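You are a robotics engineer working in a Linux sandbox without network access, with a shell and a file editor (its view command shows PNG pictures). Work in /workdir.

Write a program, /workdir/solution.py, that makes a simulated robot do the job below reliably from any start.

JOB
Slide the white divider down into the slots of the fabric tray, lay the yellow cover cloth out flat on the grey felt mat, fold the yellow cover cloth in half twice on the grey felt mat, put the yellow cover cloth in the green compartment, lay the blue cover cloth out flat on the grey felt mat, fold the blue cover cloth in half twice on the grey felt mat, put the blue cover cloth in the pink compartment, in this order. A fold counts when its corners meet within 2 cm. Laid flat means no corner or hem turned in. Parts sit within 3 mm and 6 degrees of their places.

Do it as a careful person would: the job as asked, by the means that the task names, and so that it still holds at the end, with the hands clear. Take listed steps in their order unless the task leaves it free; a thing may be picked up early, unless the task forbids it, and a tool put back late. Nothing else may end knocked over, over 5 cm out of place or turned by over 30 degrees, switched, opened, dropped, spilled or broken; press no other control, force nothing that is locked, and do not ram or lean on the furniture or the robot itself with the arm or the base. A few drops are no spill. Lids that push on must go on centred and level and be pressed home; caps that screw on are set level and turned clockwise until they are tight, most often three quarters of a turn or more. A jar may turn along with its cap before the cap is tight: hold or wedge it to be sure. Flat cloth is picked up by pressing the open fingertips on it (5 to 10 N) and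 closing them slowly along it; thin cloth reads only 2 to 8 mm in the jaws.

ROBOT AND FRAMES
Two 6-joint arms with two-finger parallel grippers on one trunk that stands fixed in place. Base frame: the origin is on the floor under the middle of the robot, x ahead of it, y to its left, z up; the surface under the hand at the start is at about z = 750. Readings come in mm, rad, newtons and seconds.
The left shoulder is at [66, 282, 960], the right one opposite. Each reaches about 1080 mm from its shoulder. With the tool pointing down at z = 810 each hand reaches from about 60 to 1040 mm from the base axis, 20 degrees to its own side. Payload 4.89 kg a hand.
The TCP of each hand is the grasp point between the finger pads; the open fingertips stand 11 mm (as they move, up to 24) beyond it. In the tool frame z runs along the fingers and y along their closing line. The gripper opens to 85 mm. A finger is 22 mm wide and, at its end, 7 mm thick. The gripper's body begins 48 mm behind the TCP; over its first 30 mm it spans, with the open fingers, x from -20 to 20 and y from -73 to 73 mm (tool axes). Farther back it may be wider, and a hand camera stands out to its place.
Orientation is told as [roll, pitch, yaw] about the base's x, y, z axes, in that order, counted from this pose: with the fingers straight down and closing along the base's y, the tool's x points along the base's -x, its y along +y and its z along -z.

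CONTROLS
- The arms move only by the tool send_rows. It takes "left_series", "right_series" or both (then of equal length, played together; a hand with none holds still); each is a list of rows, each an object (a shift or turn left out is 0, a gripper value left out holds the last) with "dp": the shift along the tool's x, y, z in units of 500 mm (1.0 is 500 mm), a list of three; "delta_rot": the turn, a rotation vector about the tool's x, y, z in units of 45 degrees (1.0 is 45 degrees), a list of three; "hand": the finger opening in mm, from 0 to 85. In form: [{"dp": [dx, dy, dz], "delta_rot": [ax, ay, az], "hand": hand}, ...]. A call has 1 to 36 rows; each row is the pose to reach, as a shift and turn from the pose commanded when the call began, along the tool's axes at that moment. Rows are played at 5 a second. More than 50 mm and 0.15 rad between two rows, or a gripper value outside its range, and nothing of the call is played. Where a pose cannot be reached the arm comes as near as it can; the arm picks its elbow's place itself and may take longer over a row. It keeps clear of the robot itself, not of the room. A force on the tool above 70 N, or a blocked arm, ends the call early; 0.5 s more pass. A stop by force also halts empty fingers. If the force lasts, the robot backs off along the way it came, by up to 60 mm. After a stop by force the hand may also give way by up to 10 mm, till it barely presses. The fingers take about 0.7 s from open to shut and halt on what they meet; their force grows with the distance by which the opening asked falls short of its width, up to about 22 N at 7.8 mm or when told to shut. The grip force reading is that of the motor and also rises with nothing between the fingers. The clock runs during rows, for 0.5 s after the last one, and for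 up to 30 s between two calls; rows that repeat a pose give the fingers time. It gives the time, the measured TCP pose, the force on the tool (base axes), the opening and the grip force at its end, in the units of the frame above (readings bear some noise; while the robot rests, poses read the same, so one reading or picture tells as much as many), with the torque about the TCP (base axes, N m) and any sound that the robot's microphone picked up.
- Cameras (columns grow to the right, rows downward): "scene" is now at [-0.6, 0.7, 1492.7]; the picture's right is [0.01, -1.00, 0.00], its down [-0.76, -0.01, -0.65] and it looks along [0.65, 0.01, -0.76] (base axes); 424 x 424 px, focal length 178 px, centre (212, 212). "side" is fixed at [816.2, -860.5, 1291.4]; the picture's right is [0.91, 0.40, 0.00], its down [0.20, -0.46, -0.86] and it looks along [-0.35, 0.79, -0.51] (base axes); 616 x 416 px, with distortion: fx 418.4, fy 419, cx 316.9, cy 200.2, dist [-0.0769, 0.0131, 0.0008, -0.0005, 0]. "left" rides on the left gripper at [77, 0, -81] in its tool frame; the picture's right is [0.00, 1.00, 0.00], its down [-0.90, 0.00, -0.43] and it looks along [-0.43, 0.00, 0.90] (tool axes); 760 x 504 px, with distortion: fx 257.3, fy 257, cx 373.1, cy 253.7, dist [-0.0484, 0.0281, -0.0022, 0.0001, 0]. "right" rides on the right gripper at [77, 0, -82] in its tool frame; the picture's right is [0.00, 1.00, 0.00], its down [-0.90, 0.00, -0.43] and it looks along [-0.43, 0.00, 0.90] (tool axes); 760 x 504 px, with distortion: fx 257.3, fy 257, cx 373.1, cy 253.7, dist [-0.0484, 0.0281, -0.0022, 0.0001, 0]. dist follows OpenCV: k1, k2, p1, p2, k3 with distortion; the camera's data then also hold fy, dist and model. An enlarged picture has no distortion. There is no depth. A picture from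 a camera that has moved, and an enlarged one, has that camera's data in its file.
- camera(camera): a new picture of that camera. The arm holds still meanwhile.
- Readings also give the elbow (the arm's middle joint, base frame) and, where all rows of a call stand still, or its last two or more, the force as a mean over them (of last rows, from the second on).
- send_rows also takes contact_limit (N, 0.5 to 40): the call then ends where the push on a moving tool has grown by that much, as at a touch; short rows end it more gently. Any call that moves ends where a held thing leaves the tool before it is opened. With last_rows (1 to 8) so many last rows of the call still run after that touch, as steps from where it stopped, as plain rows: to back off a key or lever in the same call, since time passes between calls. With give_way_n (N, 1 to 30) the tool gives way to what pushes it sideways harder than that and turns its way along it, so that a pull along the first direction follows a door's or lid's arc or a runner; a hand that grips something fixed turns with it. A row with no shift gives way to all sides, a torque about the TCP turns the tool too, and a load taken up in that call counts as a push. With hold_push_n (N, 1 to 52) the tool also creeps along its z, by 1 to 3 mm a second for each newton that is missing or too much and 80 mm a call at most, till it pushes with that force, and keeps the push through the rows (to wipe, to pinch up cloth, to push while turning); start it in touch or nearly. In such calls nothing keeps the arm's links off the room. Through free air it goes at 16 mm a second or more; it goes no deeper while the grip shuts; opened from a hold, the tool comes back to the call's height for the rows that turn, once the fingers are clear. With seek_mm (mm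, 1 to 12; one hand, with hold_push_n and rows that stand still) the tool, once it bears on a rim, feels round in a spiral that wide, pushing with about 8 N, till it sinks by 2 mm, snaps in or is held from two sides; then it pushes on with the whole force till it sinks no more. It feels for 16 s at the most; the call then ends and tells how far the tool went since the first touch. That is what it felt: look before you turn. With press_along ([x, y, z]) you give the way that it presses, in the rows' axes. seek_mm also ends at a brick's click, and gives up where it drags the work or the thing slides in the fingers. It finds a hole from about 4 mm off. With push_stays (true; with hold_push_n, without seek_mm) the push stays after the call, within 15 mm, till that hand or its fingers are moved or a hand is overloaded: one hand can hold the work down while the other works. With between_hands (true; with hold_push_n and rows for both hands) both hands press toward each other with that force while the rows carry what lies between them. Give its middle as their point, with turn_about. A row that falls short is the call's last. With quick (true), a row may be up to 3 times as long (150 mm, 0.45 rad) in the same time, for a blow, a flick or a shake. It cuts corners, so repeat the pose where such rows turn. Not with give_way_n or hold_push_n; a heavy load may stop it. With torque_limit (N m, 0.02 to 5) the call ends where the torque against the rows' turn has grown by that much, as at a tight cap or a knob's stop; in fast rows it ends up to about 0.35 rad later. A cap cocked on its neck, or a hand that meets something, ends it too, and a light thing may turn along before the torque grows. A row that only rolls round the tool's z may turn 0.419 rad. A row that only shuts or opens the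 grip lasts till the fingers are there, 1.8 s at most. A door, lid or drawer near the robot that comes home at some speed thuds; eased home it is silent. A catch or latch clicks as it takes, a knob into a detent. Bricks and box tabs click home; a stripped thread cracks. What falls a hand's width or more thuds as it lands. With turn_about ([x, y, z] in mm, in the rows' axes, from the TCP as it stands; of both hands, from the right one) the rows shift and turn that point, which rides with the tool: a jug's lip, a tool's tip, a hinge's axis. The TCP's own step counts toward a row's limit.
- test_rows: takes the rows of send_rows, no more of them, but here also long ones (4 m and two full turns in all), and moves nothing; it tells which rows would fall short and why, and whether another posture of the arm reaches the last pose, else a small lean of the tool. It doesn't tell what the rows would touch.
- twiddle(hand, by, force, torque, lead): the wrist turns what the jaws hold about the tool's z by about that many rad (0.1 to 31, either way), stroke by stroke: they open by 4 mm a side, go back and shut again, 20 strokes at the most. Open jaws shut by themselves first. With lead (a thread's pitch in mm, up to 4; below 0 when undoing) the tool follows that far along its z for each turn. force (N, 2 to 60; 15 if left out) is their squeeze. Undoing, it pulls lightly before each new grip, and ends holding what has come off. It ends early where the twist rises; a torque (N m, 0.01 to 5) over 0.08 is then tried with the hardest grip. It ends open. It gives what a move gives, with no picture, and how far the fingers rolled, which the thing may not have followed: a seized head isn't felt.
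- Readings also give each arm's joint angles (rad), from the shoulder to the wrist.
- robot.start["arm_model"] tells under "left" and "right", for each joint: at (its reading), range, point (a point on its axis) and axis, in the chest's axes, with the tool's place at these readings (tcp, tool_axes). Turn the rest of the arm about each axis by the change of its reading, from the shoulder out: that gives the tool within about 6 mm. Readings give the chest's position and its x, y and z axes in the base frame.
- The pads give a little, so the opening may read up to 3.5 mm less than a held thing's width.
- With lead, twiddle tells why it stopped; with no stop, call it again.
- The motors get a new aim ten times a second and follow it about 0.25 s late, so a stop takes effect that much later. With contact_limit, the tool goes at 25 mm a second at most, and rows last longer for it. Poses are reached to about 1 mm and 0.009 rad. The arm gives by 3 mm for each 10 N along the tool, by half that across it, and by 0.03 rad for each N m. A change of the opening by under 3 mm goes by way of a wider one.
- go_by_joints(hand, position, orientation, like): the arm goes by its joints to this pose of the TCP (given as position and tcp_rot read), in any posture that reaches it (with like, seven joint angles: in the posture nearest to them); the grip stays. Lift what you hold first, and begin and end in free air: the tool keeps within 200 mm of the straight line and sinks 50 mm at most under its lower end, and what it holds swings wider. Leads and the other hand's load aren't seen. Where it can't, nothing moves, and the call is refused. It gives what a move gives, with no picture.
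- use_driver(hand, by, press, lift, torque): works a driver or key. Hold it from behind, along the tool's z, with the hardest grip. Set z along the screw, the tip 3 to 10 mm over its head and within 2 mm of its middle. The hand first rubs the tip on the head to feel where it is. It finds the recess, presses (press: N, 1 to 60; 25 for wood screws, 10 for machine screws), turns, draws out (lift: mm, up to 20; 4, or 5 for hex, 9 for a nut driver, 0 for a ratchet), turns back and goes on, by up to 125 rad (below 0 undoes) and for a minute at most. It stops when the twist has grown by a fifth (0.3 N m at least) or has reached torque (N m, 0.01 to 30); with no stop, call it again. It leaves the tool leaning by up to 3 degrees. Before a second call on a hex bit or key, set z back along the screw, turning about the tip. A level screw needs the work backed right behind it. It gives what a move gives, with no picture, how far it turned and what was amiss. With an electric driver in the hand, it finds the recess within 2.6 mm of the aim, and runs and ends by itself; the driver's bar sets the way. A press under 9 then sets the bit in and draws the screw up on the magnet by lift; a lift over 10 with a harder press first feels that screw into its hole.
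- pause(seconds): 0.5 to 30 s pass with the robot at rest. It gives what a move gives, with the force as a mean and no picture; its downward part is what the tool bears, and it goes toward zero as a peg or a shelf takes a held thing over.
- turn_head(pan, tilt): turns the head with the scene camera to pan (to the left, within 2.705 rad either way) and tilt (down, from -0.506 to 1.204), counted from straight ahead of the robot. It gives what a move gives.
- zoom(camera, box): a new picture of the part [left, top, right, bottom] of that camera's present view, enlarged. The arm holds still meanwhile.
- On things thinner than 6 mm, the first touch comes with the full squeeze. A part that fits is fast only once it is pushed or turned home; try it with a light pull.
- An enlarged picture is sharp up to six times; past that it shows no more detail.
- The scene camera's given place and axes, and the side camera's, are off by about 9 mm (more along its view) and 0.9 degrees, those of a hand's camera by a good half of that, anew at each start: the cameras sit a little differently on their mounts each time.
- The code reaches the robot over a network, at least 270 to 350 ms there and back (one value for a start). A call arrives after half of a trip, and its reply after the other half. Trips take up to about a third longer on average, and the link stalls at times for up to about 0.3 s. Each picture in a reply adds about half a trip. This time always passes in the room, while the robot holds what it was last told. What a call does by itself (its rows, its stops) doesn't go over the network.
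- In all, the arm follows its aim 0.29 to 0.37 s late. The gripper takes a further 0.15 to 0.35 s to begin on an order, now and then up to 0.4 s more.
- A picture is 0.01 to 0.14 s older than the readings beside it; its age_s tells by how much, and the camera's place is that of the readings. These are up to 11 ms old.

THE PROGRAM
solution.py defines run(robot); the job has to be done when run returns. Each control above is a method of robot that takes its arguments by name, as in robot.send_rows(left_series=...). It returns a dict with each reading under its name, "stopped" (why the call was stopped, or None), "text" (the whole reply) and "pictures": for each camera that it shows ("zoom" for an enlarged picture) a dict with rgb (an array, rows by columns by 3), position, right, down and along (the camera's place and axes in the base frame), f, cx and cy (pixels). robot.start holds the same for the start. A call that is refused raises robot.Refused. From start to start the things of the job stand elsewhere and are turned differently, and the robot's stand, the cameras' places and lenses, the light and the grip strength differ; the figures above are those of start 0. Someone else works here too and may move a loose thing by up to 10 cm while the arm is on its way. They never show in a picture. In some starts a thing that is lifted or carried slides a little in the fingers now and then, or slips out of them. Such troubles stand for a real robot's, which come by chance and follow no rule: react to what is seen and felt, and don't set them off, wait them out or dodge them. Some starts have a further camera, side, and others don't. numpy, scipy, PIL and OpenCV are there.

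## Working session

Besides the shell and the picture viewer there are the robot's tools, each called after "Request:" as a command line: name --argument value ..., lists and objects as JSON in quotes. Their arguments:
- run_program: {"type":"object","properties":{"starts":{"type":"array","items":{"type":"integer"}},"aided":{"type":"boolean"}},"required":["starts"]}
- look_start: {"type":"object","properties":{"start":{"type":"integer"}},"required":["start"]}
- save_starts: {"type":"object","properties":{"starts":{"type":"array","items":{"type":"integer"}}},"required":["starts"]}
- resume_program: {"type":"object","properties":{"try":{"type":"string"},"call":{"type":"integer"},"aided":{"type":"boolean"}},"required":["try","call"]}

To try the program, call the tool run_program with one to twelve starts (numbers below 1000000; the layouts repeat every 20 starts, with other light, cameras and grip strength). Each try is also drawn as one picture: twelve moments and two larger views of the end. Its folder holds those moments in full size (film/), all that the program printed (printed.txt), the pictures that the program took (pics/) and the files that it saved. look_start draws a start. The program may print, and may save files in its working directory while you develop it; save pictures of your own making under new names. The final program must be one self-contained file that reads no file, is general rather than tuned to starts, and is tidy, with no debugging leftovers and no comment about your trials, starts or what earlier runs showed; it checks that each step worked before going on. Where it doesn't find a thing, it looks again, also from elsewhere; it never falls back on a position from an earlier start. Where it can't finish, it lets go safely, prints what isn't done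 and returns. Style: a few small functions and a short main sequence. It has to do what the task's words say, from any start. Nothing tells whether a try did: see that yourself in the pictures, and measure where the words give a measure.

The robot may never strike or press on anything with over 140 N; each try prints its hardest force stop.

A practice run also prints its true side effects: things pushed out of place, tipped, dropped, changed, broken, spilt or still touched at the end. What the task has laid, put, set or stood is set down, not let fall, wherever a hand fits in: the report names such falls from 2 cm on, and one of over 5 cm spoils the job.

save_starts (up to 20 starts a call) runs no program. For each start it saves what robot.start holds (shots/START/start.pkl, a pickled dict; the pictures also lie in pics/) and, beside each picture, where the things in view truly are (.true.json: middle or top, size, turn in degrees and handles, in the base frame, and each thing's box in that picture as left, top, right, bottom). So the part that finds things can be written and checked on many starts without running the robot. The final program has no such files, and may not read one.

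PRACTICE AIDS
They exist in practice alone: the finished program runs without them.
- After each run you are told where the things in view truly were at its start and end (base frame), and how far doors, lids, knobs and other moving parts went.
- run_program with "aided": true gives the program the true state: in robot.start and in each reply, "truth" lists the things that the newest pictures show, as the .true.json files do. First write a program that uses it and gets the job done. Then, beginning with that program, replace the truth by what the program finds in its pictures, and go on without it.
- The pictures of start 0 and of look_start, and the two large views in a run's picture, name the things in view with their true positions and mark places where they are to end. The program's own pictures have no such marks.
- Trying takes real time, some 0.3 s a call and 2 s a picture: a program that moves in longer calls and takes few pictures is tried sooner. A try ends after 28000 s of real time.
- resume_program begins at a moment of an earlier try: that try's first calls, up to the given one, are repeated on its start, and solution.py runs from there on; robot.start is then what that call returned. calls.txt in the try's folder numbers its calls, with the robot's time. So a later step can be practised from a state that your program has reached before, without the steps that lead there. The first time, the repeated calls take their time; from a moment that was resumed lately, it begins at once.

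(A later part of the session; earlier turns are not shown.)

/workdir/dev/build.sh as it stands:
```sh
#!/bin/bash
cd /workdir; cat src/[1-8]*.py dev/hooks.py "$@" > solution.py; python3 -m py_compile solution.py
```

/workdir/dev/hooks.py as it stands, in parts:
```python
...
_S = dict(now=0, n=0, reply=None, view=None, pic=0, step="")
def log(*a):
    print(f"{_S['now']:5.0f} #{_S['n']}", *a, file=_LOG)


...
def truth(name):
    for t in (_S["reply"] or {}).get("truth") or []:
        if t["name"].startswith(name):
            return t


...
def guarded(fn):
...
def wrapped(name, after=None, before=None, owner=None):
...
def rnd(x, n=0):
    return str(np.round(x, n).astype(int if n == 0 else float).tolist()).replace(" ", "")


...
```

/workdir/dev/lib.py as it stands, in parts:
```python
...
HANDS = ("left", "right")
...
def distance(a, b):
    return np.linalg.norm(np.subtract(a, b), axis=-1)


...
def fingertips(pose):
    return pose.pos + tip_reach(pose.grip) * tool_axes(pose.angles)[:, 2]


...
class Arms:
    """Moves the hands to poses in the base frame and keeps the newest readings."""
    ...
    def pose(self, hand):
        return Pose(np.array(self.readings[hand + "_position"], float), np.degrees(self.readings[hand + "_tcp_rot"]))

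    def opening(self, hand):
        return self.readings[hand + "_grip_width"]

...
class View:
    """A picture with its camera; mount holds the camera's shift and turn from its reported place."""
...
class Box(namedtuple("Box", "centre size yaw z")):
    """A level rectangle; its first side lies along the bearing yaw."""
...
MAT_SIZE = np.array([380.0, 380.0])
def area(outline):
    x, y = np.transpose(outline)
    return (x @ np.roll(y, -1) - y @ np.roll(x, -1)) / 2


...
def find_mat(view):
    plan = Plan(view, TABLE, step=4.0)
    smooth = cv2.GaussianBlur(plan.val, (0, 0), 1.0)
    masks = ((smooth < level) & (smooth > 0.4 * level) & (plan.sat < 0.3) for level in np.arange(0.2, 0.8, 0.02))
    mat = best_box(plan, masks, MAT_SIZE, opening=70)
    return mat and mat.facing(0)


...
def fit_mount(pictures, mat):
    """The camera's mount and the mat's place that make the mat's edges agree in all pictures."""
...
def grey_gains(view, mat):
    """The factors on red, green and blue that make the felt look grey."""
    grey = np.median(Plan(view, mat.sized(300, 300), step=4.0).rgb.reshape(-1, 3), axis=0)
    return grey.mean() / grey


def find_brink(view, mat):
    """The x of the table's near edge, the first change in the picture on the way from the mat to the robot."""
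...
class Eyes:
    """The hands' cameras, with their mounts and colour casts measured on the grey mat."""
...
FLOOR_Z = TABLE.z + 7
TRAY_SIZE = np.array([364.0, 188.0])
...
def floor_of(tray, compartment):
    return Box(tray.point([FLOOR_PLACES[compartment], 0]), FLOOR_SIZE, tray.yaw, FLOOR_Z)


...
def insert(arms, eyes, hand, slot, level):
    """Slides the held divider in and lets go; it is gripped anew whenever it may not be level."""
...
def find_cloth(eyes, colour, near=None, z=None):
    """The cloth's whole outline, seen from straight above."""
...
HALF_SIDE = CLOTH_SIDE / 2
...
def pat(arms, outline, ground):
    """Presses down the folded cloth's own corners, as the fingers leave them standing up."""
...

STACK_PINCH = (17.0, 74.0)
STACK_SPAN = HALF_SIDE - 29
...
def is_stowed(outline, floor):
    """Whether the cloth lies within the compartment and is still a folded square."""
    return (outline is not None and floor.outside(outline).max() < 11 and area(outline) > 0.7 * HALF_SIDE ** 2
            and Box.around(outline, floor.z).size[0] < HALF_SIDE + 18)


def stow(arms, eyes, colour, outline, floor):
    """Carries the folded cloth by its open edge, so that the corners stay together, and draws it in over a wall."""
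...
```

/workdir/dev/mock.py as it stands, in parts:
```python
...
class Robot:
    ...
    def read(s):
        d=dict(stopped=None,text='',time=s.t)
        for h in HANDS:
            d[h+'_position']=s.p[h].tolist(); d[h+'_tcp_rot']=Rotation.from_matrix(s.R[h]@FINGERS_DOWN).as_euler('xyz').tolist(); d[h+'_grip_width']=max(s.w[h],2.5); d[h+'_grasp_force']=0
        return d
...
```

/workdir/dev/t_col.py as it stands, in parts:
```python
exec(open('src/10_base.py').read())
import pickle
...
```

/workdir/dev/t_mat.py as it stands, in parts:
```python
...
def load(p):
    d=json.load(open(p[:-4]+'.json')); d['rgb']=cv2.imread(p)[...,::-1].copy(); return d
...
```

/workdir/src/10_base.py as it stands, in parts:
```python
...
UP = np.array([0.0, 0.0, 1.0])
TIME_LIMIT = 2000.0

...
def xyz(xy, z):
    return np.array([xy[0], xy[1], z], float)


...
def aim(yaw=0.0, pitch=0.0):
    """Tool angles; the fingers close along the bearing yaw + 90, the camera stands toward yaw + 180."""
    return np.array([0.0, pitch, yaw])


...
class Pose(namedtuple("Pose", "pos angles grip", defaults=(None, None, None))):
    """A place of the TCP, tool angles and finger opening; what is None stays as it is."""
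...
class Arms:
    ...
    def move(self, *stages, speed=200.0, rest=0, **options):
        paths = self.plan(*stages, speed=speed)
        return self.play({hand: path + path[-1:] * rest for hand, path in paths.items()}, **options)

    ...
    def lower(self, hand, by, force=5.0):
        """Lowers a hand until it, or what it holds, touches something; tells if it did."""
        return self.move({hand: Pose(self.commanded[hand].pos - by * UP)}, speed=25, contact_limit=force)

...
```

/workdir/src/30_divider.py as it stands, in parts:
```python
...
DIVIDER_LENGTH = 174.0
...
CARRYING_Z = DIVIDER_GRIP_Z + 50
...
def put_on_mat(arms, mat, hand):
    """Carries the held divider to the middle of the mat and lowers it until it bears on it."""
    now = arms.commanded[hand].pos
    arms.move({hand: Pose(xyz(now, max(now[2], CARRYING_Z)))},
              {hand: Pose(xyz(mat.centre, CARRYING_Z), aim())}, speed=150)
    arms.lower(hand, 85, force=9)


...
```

View /workdir/dev/m.png

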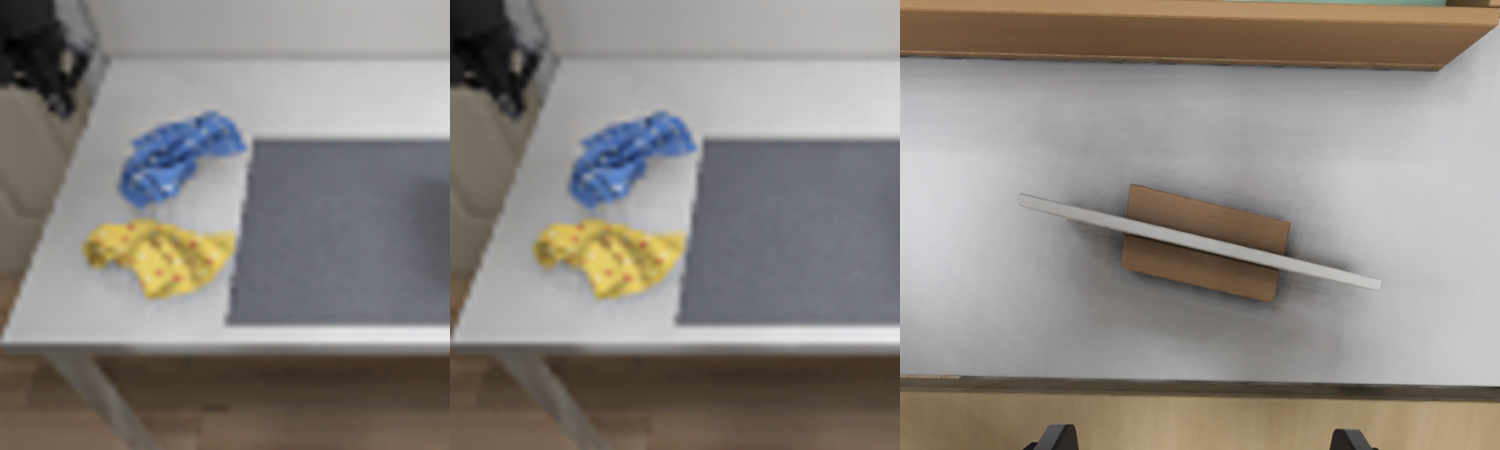

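```bash
cd /workdir && awk '$1>=169 && $1<=186' runs/129_start111/calls.txt | tr '\n' ';'; cat > dev/calib.py <<'EOF'
import sys,glob,json; sys.path.insert(0,'/workdir/dev')
from lib import *
def pic(f):
    d=json.load(open(f[:-4]+'.json')); d['rgb']=cv2.imread(f)[...,::-1].copy(); return d
d=f'/workdir/runs/129_start{sys.argv[1]}/pics/'
mat=find_mat(View(pic(d+'000_scene.png'))); M={};G={};B=[]
for h in HANDS:
    ps=[pic(f) for f in sorted(glob.glob(d+f'0??_{h}.png'))[1:6]]
    M[h],mat=fit_mount(ps,mat); v=View(ps[-1],M[h]); G[h]=grey_gains(v,mat); B.append(find_brink(v,mat))
print(f"""
def _eyes(arms):
    e = Eyes.__new__(Eyes); e.arms, e.robot = arms, arms.robot
    e.mounts = {{h: np.array(v) for h, v in { {h:M[h].tolist() for h in HANDS} }.items()}}
    e.gains = {{h: np.array(v) for h, v in { {h:G[h].tolist() for h in HANDS} }.items()}}
    e.mat = Box(np.array({mat.centre.tolist()}), MAT_SIZE, {float(mat.yaw)}, {float(mat.z)}); e.brink = {float(np.mean(B))}
    return e
""")
EOF
python3 dev/calib.py 111 > dev/e111.py; python3 dev/calib.py 101 > dev/e101.py; cat dev/e111.py | cut -c1-200
cat > dev/r1.py <<'EOF'

STACK_PINCH = (23.0, 82.0)
PAT_FIRST = True


def _probe(tag):
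    def f(r, arms, *a, **k):
        arms.robot.camera(camera="scene"); t = truth("yellow")
        tip = fingertips(arms.pose("left")._replace(grip=0))
        if t:
            tc = np.array(t["own_corners"]); tc = tc[np.argsort(tc[:, 2])]
            log("PROBE", tag, rnd(tip - [0, 0, 750]), rnd(tc - tip), "w", arms.opening("left"), arms.opening("right"), f"S{distance(tc[:, None], tc).max():.0f} flat{distance(tc[:, None, :2], tc[:, :2]).max():.0f}")
    return f


wrapped("pinch", _probe("pinch"))
wrapped("take_corners", _probe("corners"))
wrapped("pat", _probe("patted"))
wrapped("follow", _probe("follow"), owner=Arms)


def run(robot):
    arms = Arms(robot); eyes = _eyes(arms); _S["step"] = "fold2"
    outline = find_cloth(eyes, "yellow", np.array([590.0, -30.0]))
    if PAT_FIRST:
        pat(arms, outline, eyes.mat)
    tray = Box(np.array([633.0, -315.5]), TRAY_SIZE, 0.0, FLOOR_Z)
    stow(arms, eyes, "yellow", outline, floor_of(tray, "green"))


run = guarded(run)
EOF
dev/build.sh dev/e111.py dev/r1.py
```

```text
169 437.3 s send_rows;170 437.6 s camera;171 440.1 s send_rows;172 442.5 s send_rows;173 444.4 s send_rows;174 447.1 s send_rows;175 453.7 s send_rows;176 454.0 s zoom;177 462.4 s send_rows;178 463.8 s send_rows;179 466.2 s send_rows;180 468.1 s send_rows;181 469.9 s send_rows;182 472.2 s send_rows;183 477.8 s send_rows;184 478.2 s zoom;185 485.8 s send_rows;186 487.0 s send_rows;
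def _eyes(arms):
    e = Eyes.__new__(Eyes); e.arms, e.robot = arms, arms.robot
    e.mounts = {h: np.array(v) for h, v in {'left': [-2.4392528718044058, 0.3723045941407827, -3.390123521558966, 0.0029320888501446433, -0.009494882925962763, 0.006390614040901548], 'right': [-6.3090
    e.gains = {h: np.array(v) for h, v in {'left': [0.9480127096176147, 0.9948042631149292, 1.0638988018035889], 'right': [0.9572128653526306, 0.9937309622764587, 1.0537500381469727]}.items()}
    e.mat = Box(np.array([625.552088757642, -14.678005906768322]), MAT_SIZE, 0.07664038828166604, 752.1883379626715); e.brink = 407.2779705358055
    return e
```

Request:
resume_program --try "runs/129_start111" --call 175 --aided true

```text
start 111: the program ran to its end; ended at 564 s after 43 calls; force stops 0; side effects: none; picture: runs/130_start111/film.png
truly, at the start (base frame, mm): white divider middle [610.0, -517.0, 779.0], turned 8.0 degrees; yellow cover cloth middle [556.0, 307.0, 767.0], its own corners [[517.0, 301.0, 752.0], [540.0, 397.0, 751.0], [505.0, 247.0, 774.0], [600.0, 181.0, 751.0]], 27% lying open; grey felt mat top [625.0, -15.0, 754.0], turned -90.0 degrees; green compartment top [723.0, -315.0, 757.0], turned -90.0 degrees; blue cover cloth middle [750.0, 308.0, 766.0], its own corners [[645.0, 335.0, 751.0], [712.0, 268.0, 751.0], [785.0, 182.0, 751.0], [804.0, 389.0, 751.0]], 35% lying open; pink compartment top [544.0, -315.0, 757.0], turned -90.0 degrees; fabric tray middle [633.0, -315.0, 770.0], turned -90.0 degrees; light switch rocker middle [1036.0, 200.0, 1143.0], turned to 7.0 degrees (shut -7.0, open 7.0); slotted stand middle [610.0, -517.0, 760.0], turned -82.0 degrees
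truly, at the end (base frame, mm): white divider middle [633.0, -316.0, 780.0], turned -90.0 degrees; yellow cover cloth middle [729.0, -311.0, 765.0], its own corners [[783.0, -245.0, 758.0], [782.0, -243.0, 760.0], [781.0, -245.0, 762.0], [784.0, -246.0, 762.0]], 23% lying open; grey felt mat top [625.0, -15.0, 754.0], turned -90.0 degrees; green compartment top [723.0, -315.0, 757.0], turned -90.0 degrees; blue cover cloth middle [750.0, 308.0, 766.0], its own corners [[645.0, 335.0, 751.0], [712.0, 268.0, 751.0], [785.0, 182.0, 751.0], [804.0, 389.0, 751.0]], 35% lying open; pink compartment top [544.0, -315.0, 757.0], turned -90.0 degrees; fabric tray middle [633.0, -315.0, 770.0], turned -90.0 degrees; slotted stand middle [610.0, -517.0, 760.0], turned -82.0 degrees
truly, parts that move: light switch rocker turns from -7 (shut) to 7 (open) degrees: 7 at the start, 7 to 7 on the way, 7 at the end
```

```bash
cd /workdir && cp old/final_129.py solution.py; d=$(ls -td runs/*start111* | head -1); echo $d; cut -c1-220 $d/log.txt
```

```text
runs/130_start111
  455 #2 SEEN v1 yellow after fold2 A=0.25 box[140,140] around[143,141] short[2,3,2,3] dent-2 | open 0.27 top 769 SPREAD 4 flat4 [[1,-2,5],[-1,1,6],[1,1,8],[0,-1,9]]
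  474 #9 PROBE patted [643,42,87] [[18,1,-82],[16,4,-81],[18,4,-80],[17,2,-78]] w 0.3 84.5 S4 flat4
  496 #16 PINCH stow l[645,31]y-135o82 w6.8 g7
  496 #17 PROBE pinch [645,30,4] [[9,9,17],[8,9,22],[12,9,27],[5,9,28]] w 6.8 84.5 S12 flat7
  515 #23 PINCH stow r[646,-73]y135o82 w6.0 g3
  515 #24 PROBE pinch [645,31,9] [[8,15,11],[7,17,17],[12,18,22],[6,19,22]] w 6.5 6.0 S12 flat6
  517 #26 PROBE corners [645,30,7] [[8,13,12],[7,14,18],[13,14,24],[6,15,25]] w 6.5 5.4 S13 flat7
  520 #28 PROBE follow [585,32,126] [[8,14,11],[7,15,19],[14,15,22],[6,15,26]] w 6.8 3.6 S15 flat8
  532 #32 PROBE follow [765,-260,20] [[5,13,11],[2,13,19],[9,13,22],[1,13,24]] w 6.8 3.6 S14 flat8
  545 #36 SEEN v2 yellow after stow A=0.19 box[138,109] around[144,130] short[4,1,8,6] dent-19 | open 0.22 top 792 SPREAD 12 flat4 [[0,0,8],[0,2,14],[-1,1,20],[1,-2,19]]
  545 #36 STOWED out -9 centre [-1,-2]
  564 #43 PROBE patted [760,-248,89] [[23,3,-81],[22,5,-79],[21,3,-77],[24,2,-77]] w 0.0 85.2 S4 flat4
  564 #43 RESULT stow True
  564 #43 END
```

```bash
cd /workdir; cmp solution.py old/final_129.py && echo same; python3 - <<'EOF'
import cv2,numpy as np
a=cv2.imread('/workdir/runs/130_start111/v02.jpg'); f=cv2.imread('/workdir/runs/130_start111/film.png')
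b=f[600:,640:]; b=cv2.resize(b,(int(b.shape[1]*460/b.shape[0]),460))
c=[cv2.resize(cv2.imread(f'/workdir/runs/129_start101/film/{n}.png'),None,fx=1,fy=1) for n in ('03_72s','04_90s')]
h,w=c[0].shape[:2]; c=[cv2.resize(x[int(.25*h):int(.6*h),int(.52*w):int(.87*w)],(460,460),interpolation=cv2.INTER_CUBIC) for x in c]
cv2.imwrite('/workdir/dev/m.png',np.hstack([a,b,*c]))
EOF
```

```text
same
```

View /workdir/dev/m.png

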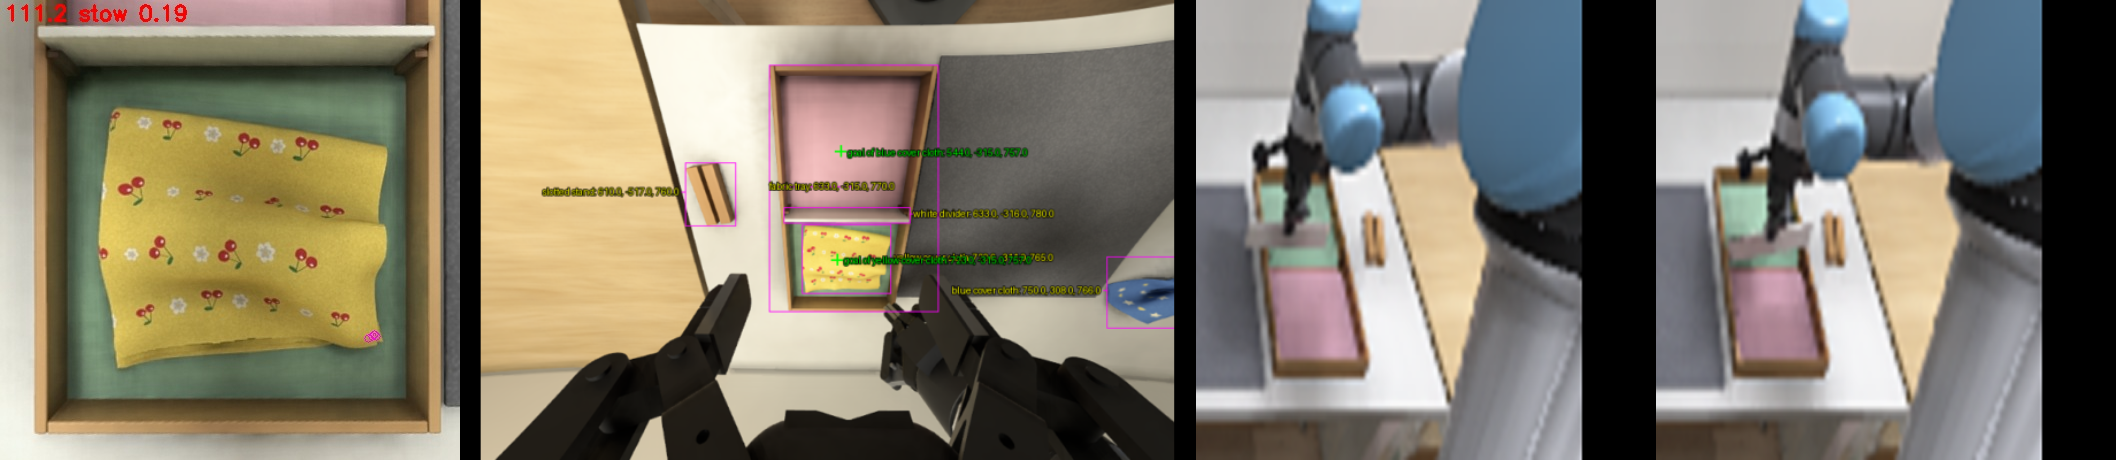

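```bash
cd /workdir && python3 - <<'EOF'
def edit(p,*pairs):
    s=open(p).read()
    for a,b in pairs:
        assert s.count(a)==1,a
        s=s.replace(a,b)
    open(p,'w').write(s)
edit('src/50_fold.py',('STACK_PINCH = (17.0, 74.0)','STACK_PINCH = (23.0, 82.0)'),('area(outline) > 0.7 * HALF_SIDE ** 2','area(outline) > 0.6 * HALF_SIDE ** 2'))
edit('src/10_base.py',('TIME_LIMIT = 2000.0','TIME_LIMIT = 4000.0'))
edit('src/30_divider.py',('''    """Carries the held divider to the middle of the mat and lowers it until it bears on it."""
    now = arms.commanded[hand].pos
    arms.move({hand: Pose(xyz(now, max(now[2], CARRYING_Z)))},
              {hand: Pose(xyz(mat.centre, CARRYING_Z), aim())}, speed=150)
    arms.lower(hand, 85, force=9)
''','''    """Carries the held divider to the mat, clear of the tray even if it hangs askew, and lowers it until it bears."""
    now, high = arms.commanded[hand].pos, CARRYING_Z + DIVIDER_LENGTH / 2
    arms.move({hand: Pose(xyz(now, max(now[2], high)))}, {hand: Pose(xyz(mat.centre, high), aim())},
              {hand: Pose(xyz(mat.centre, CARRYING_Z + 20))}, speed=150)
    arms.lower(hand, 105, force=9)
'''))
EOF
cat src/*.py > dev/lib.py && timeout 100 python3 dev/mock.py | tail -1 && cp dev/lib.py solution.py && python3 -m py_compile solution.py && diff old/final_129.py solution.py; grep -c "truth\|open(\|_LOG" solution.py
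```

```text
ok
20c20
< TIME_LIMIT = 2000.0
---
> TIME_LIMIT = 4000.0
662,666c662,666
<     """Carries the held divider to the middle of the mat and lowers it until it bears on it."""
<     now = arms.commanded[hand].pos
<     arms.move({hand: Pose(xyz(now, max(now[2], CARRYING_Z)))},
<               {hand: Pose(xyz(mat.centre, CARRYING_Z), aim())}, speed=150)
<     arms.lower(hand, 85, force=9)
---
>     """Carries the held divider to the mat, clear of the tray even if it hangs askew, and lowers it until it bears."""
>     now, high = arms.commanded[hand].pos, CARRYING_Z + DIVIDER_LENGTH / 2
>     arms.move({hand: Pose(xyz(now, max(now[2], high)))}, {hand: Pose(xyz(mat.centre, high), aim())},
>               {hand: Pose(xyz(mat.centre, CARRYING_Z + 20))}, speed=150)
>     arms.lower(hand, 105, force=9)
1411c1411
< STACK_PINCH = (17.0, 74.0)
---
> STACK_PINCH = (23.0, 82.0)
1444c1444
<     return (outline is not None and floor.outside(outline).max() < 11 and area(outline) > 0.7 * HALF_SIDE ** 2
---
>     return (outline is not None and floor.outside(outline).max() < 11 and area(outline) > 0.6 * HALF_SIDE ** 2
0
```

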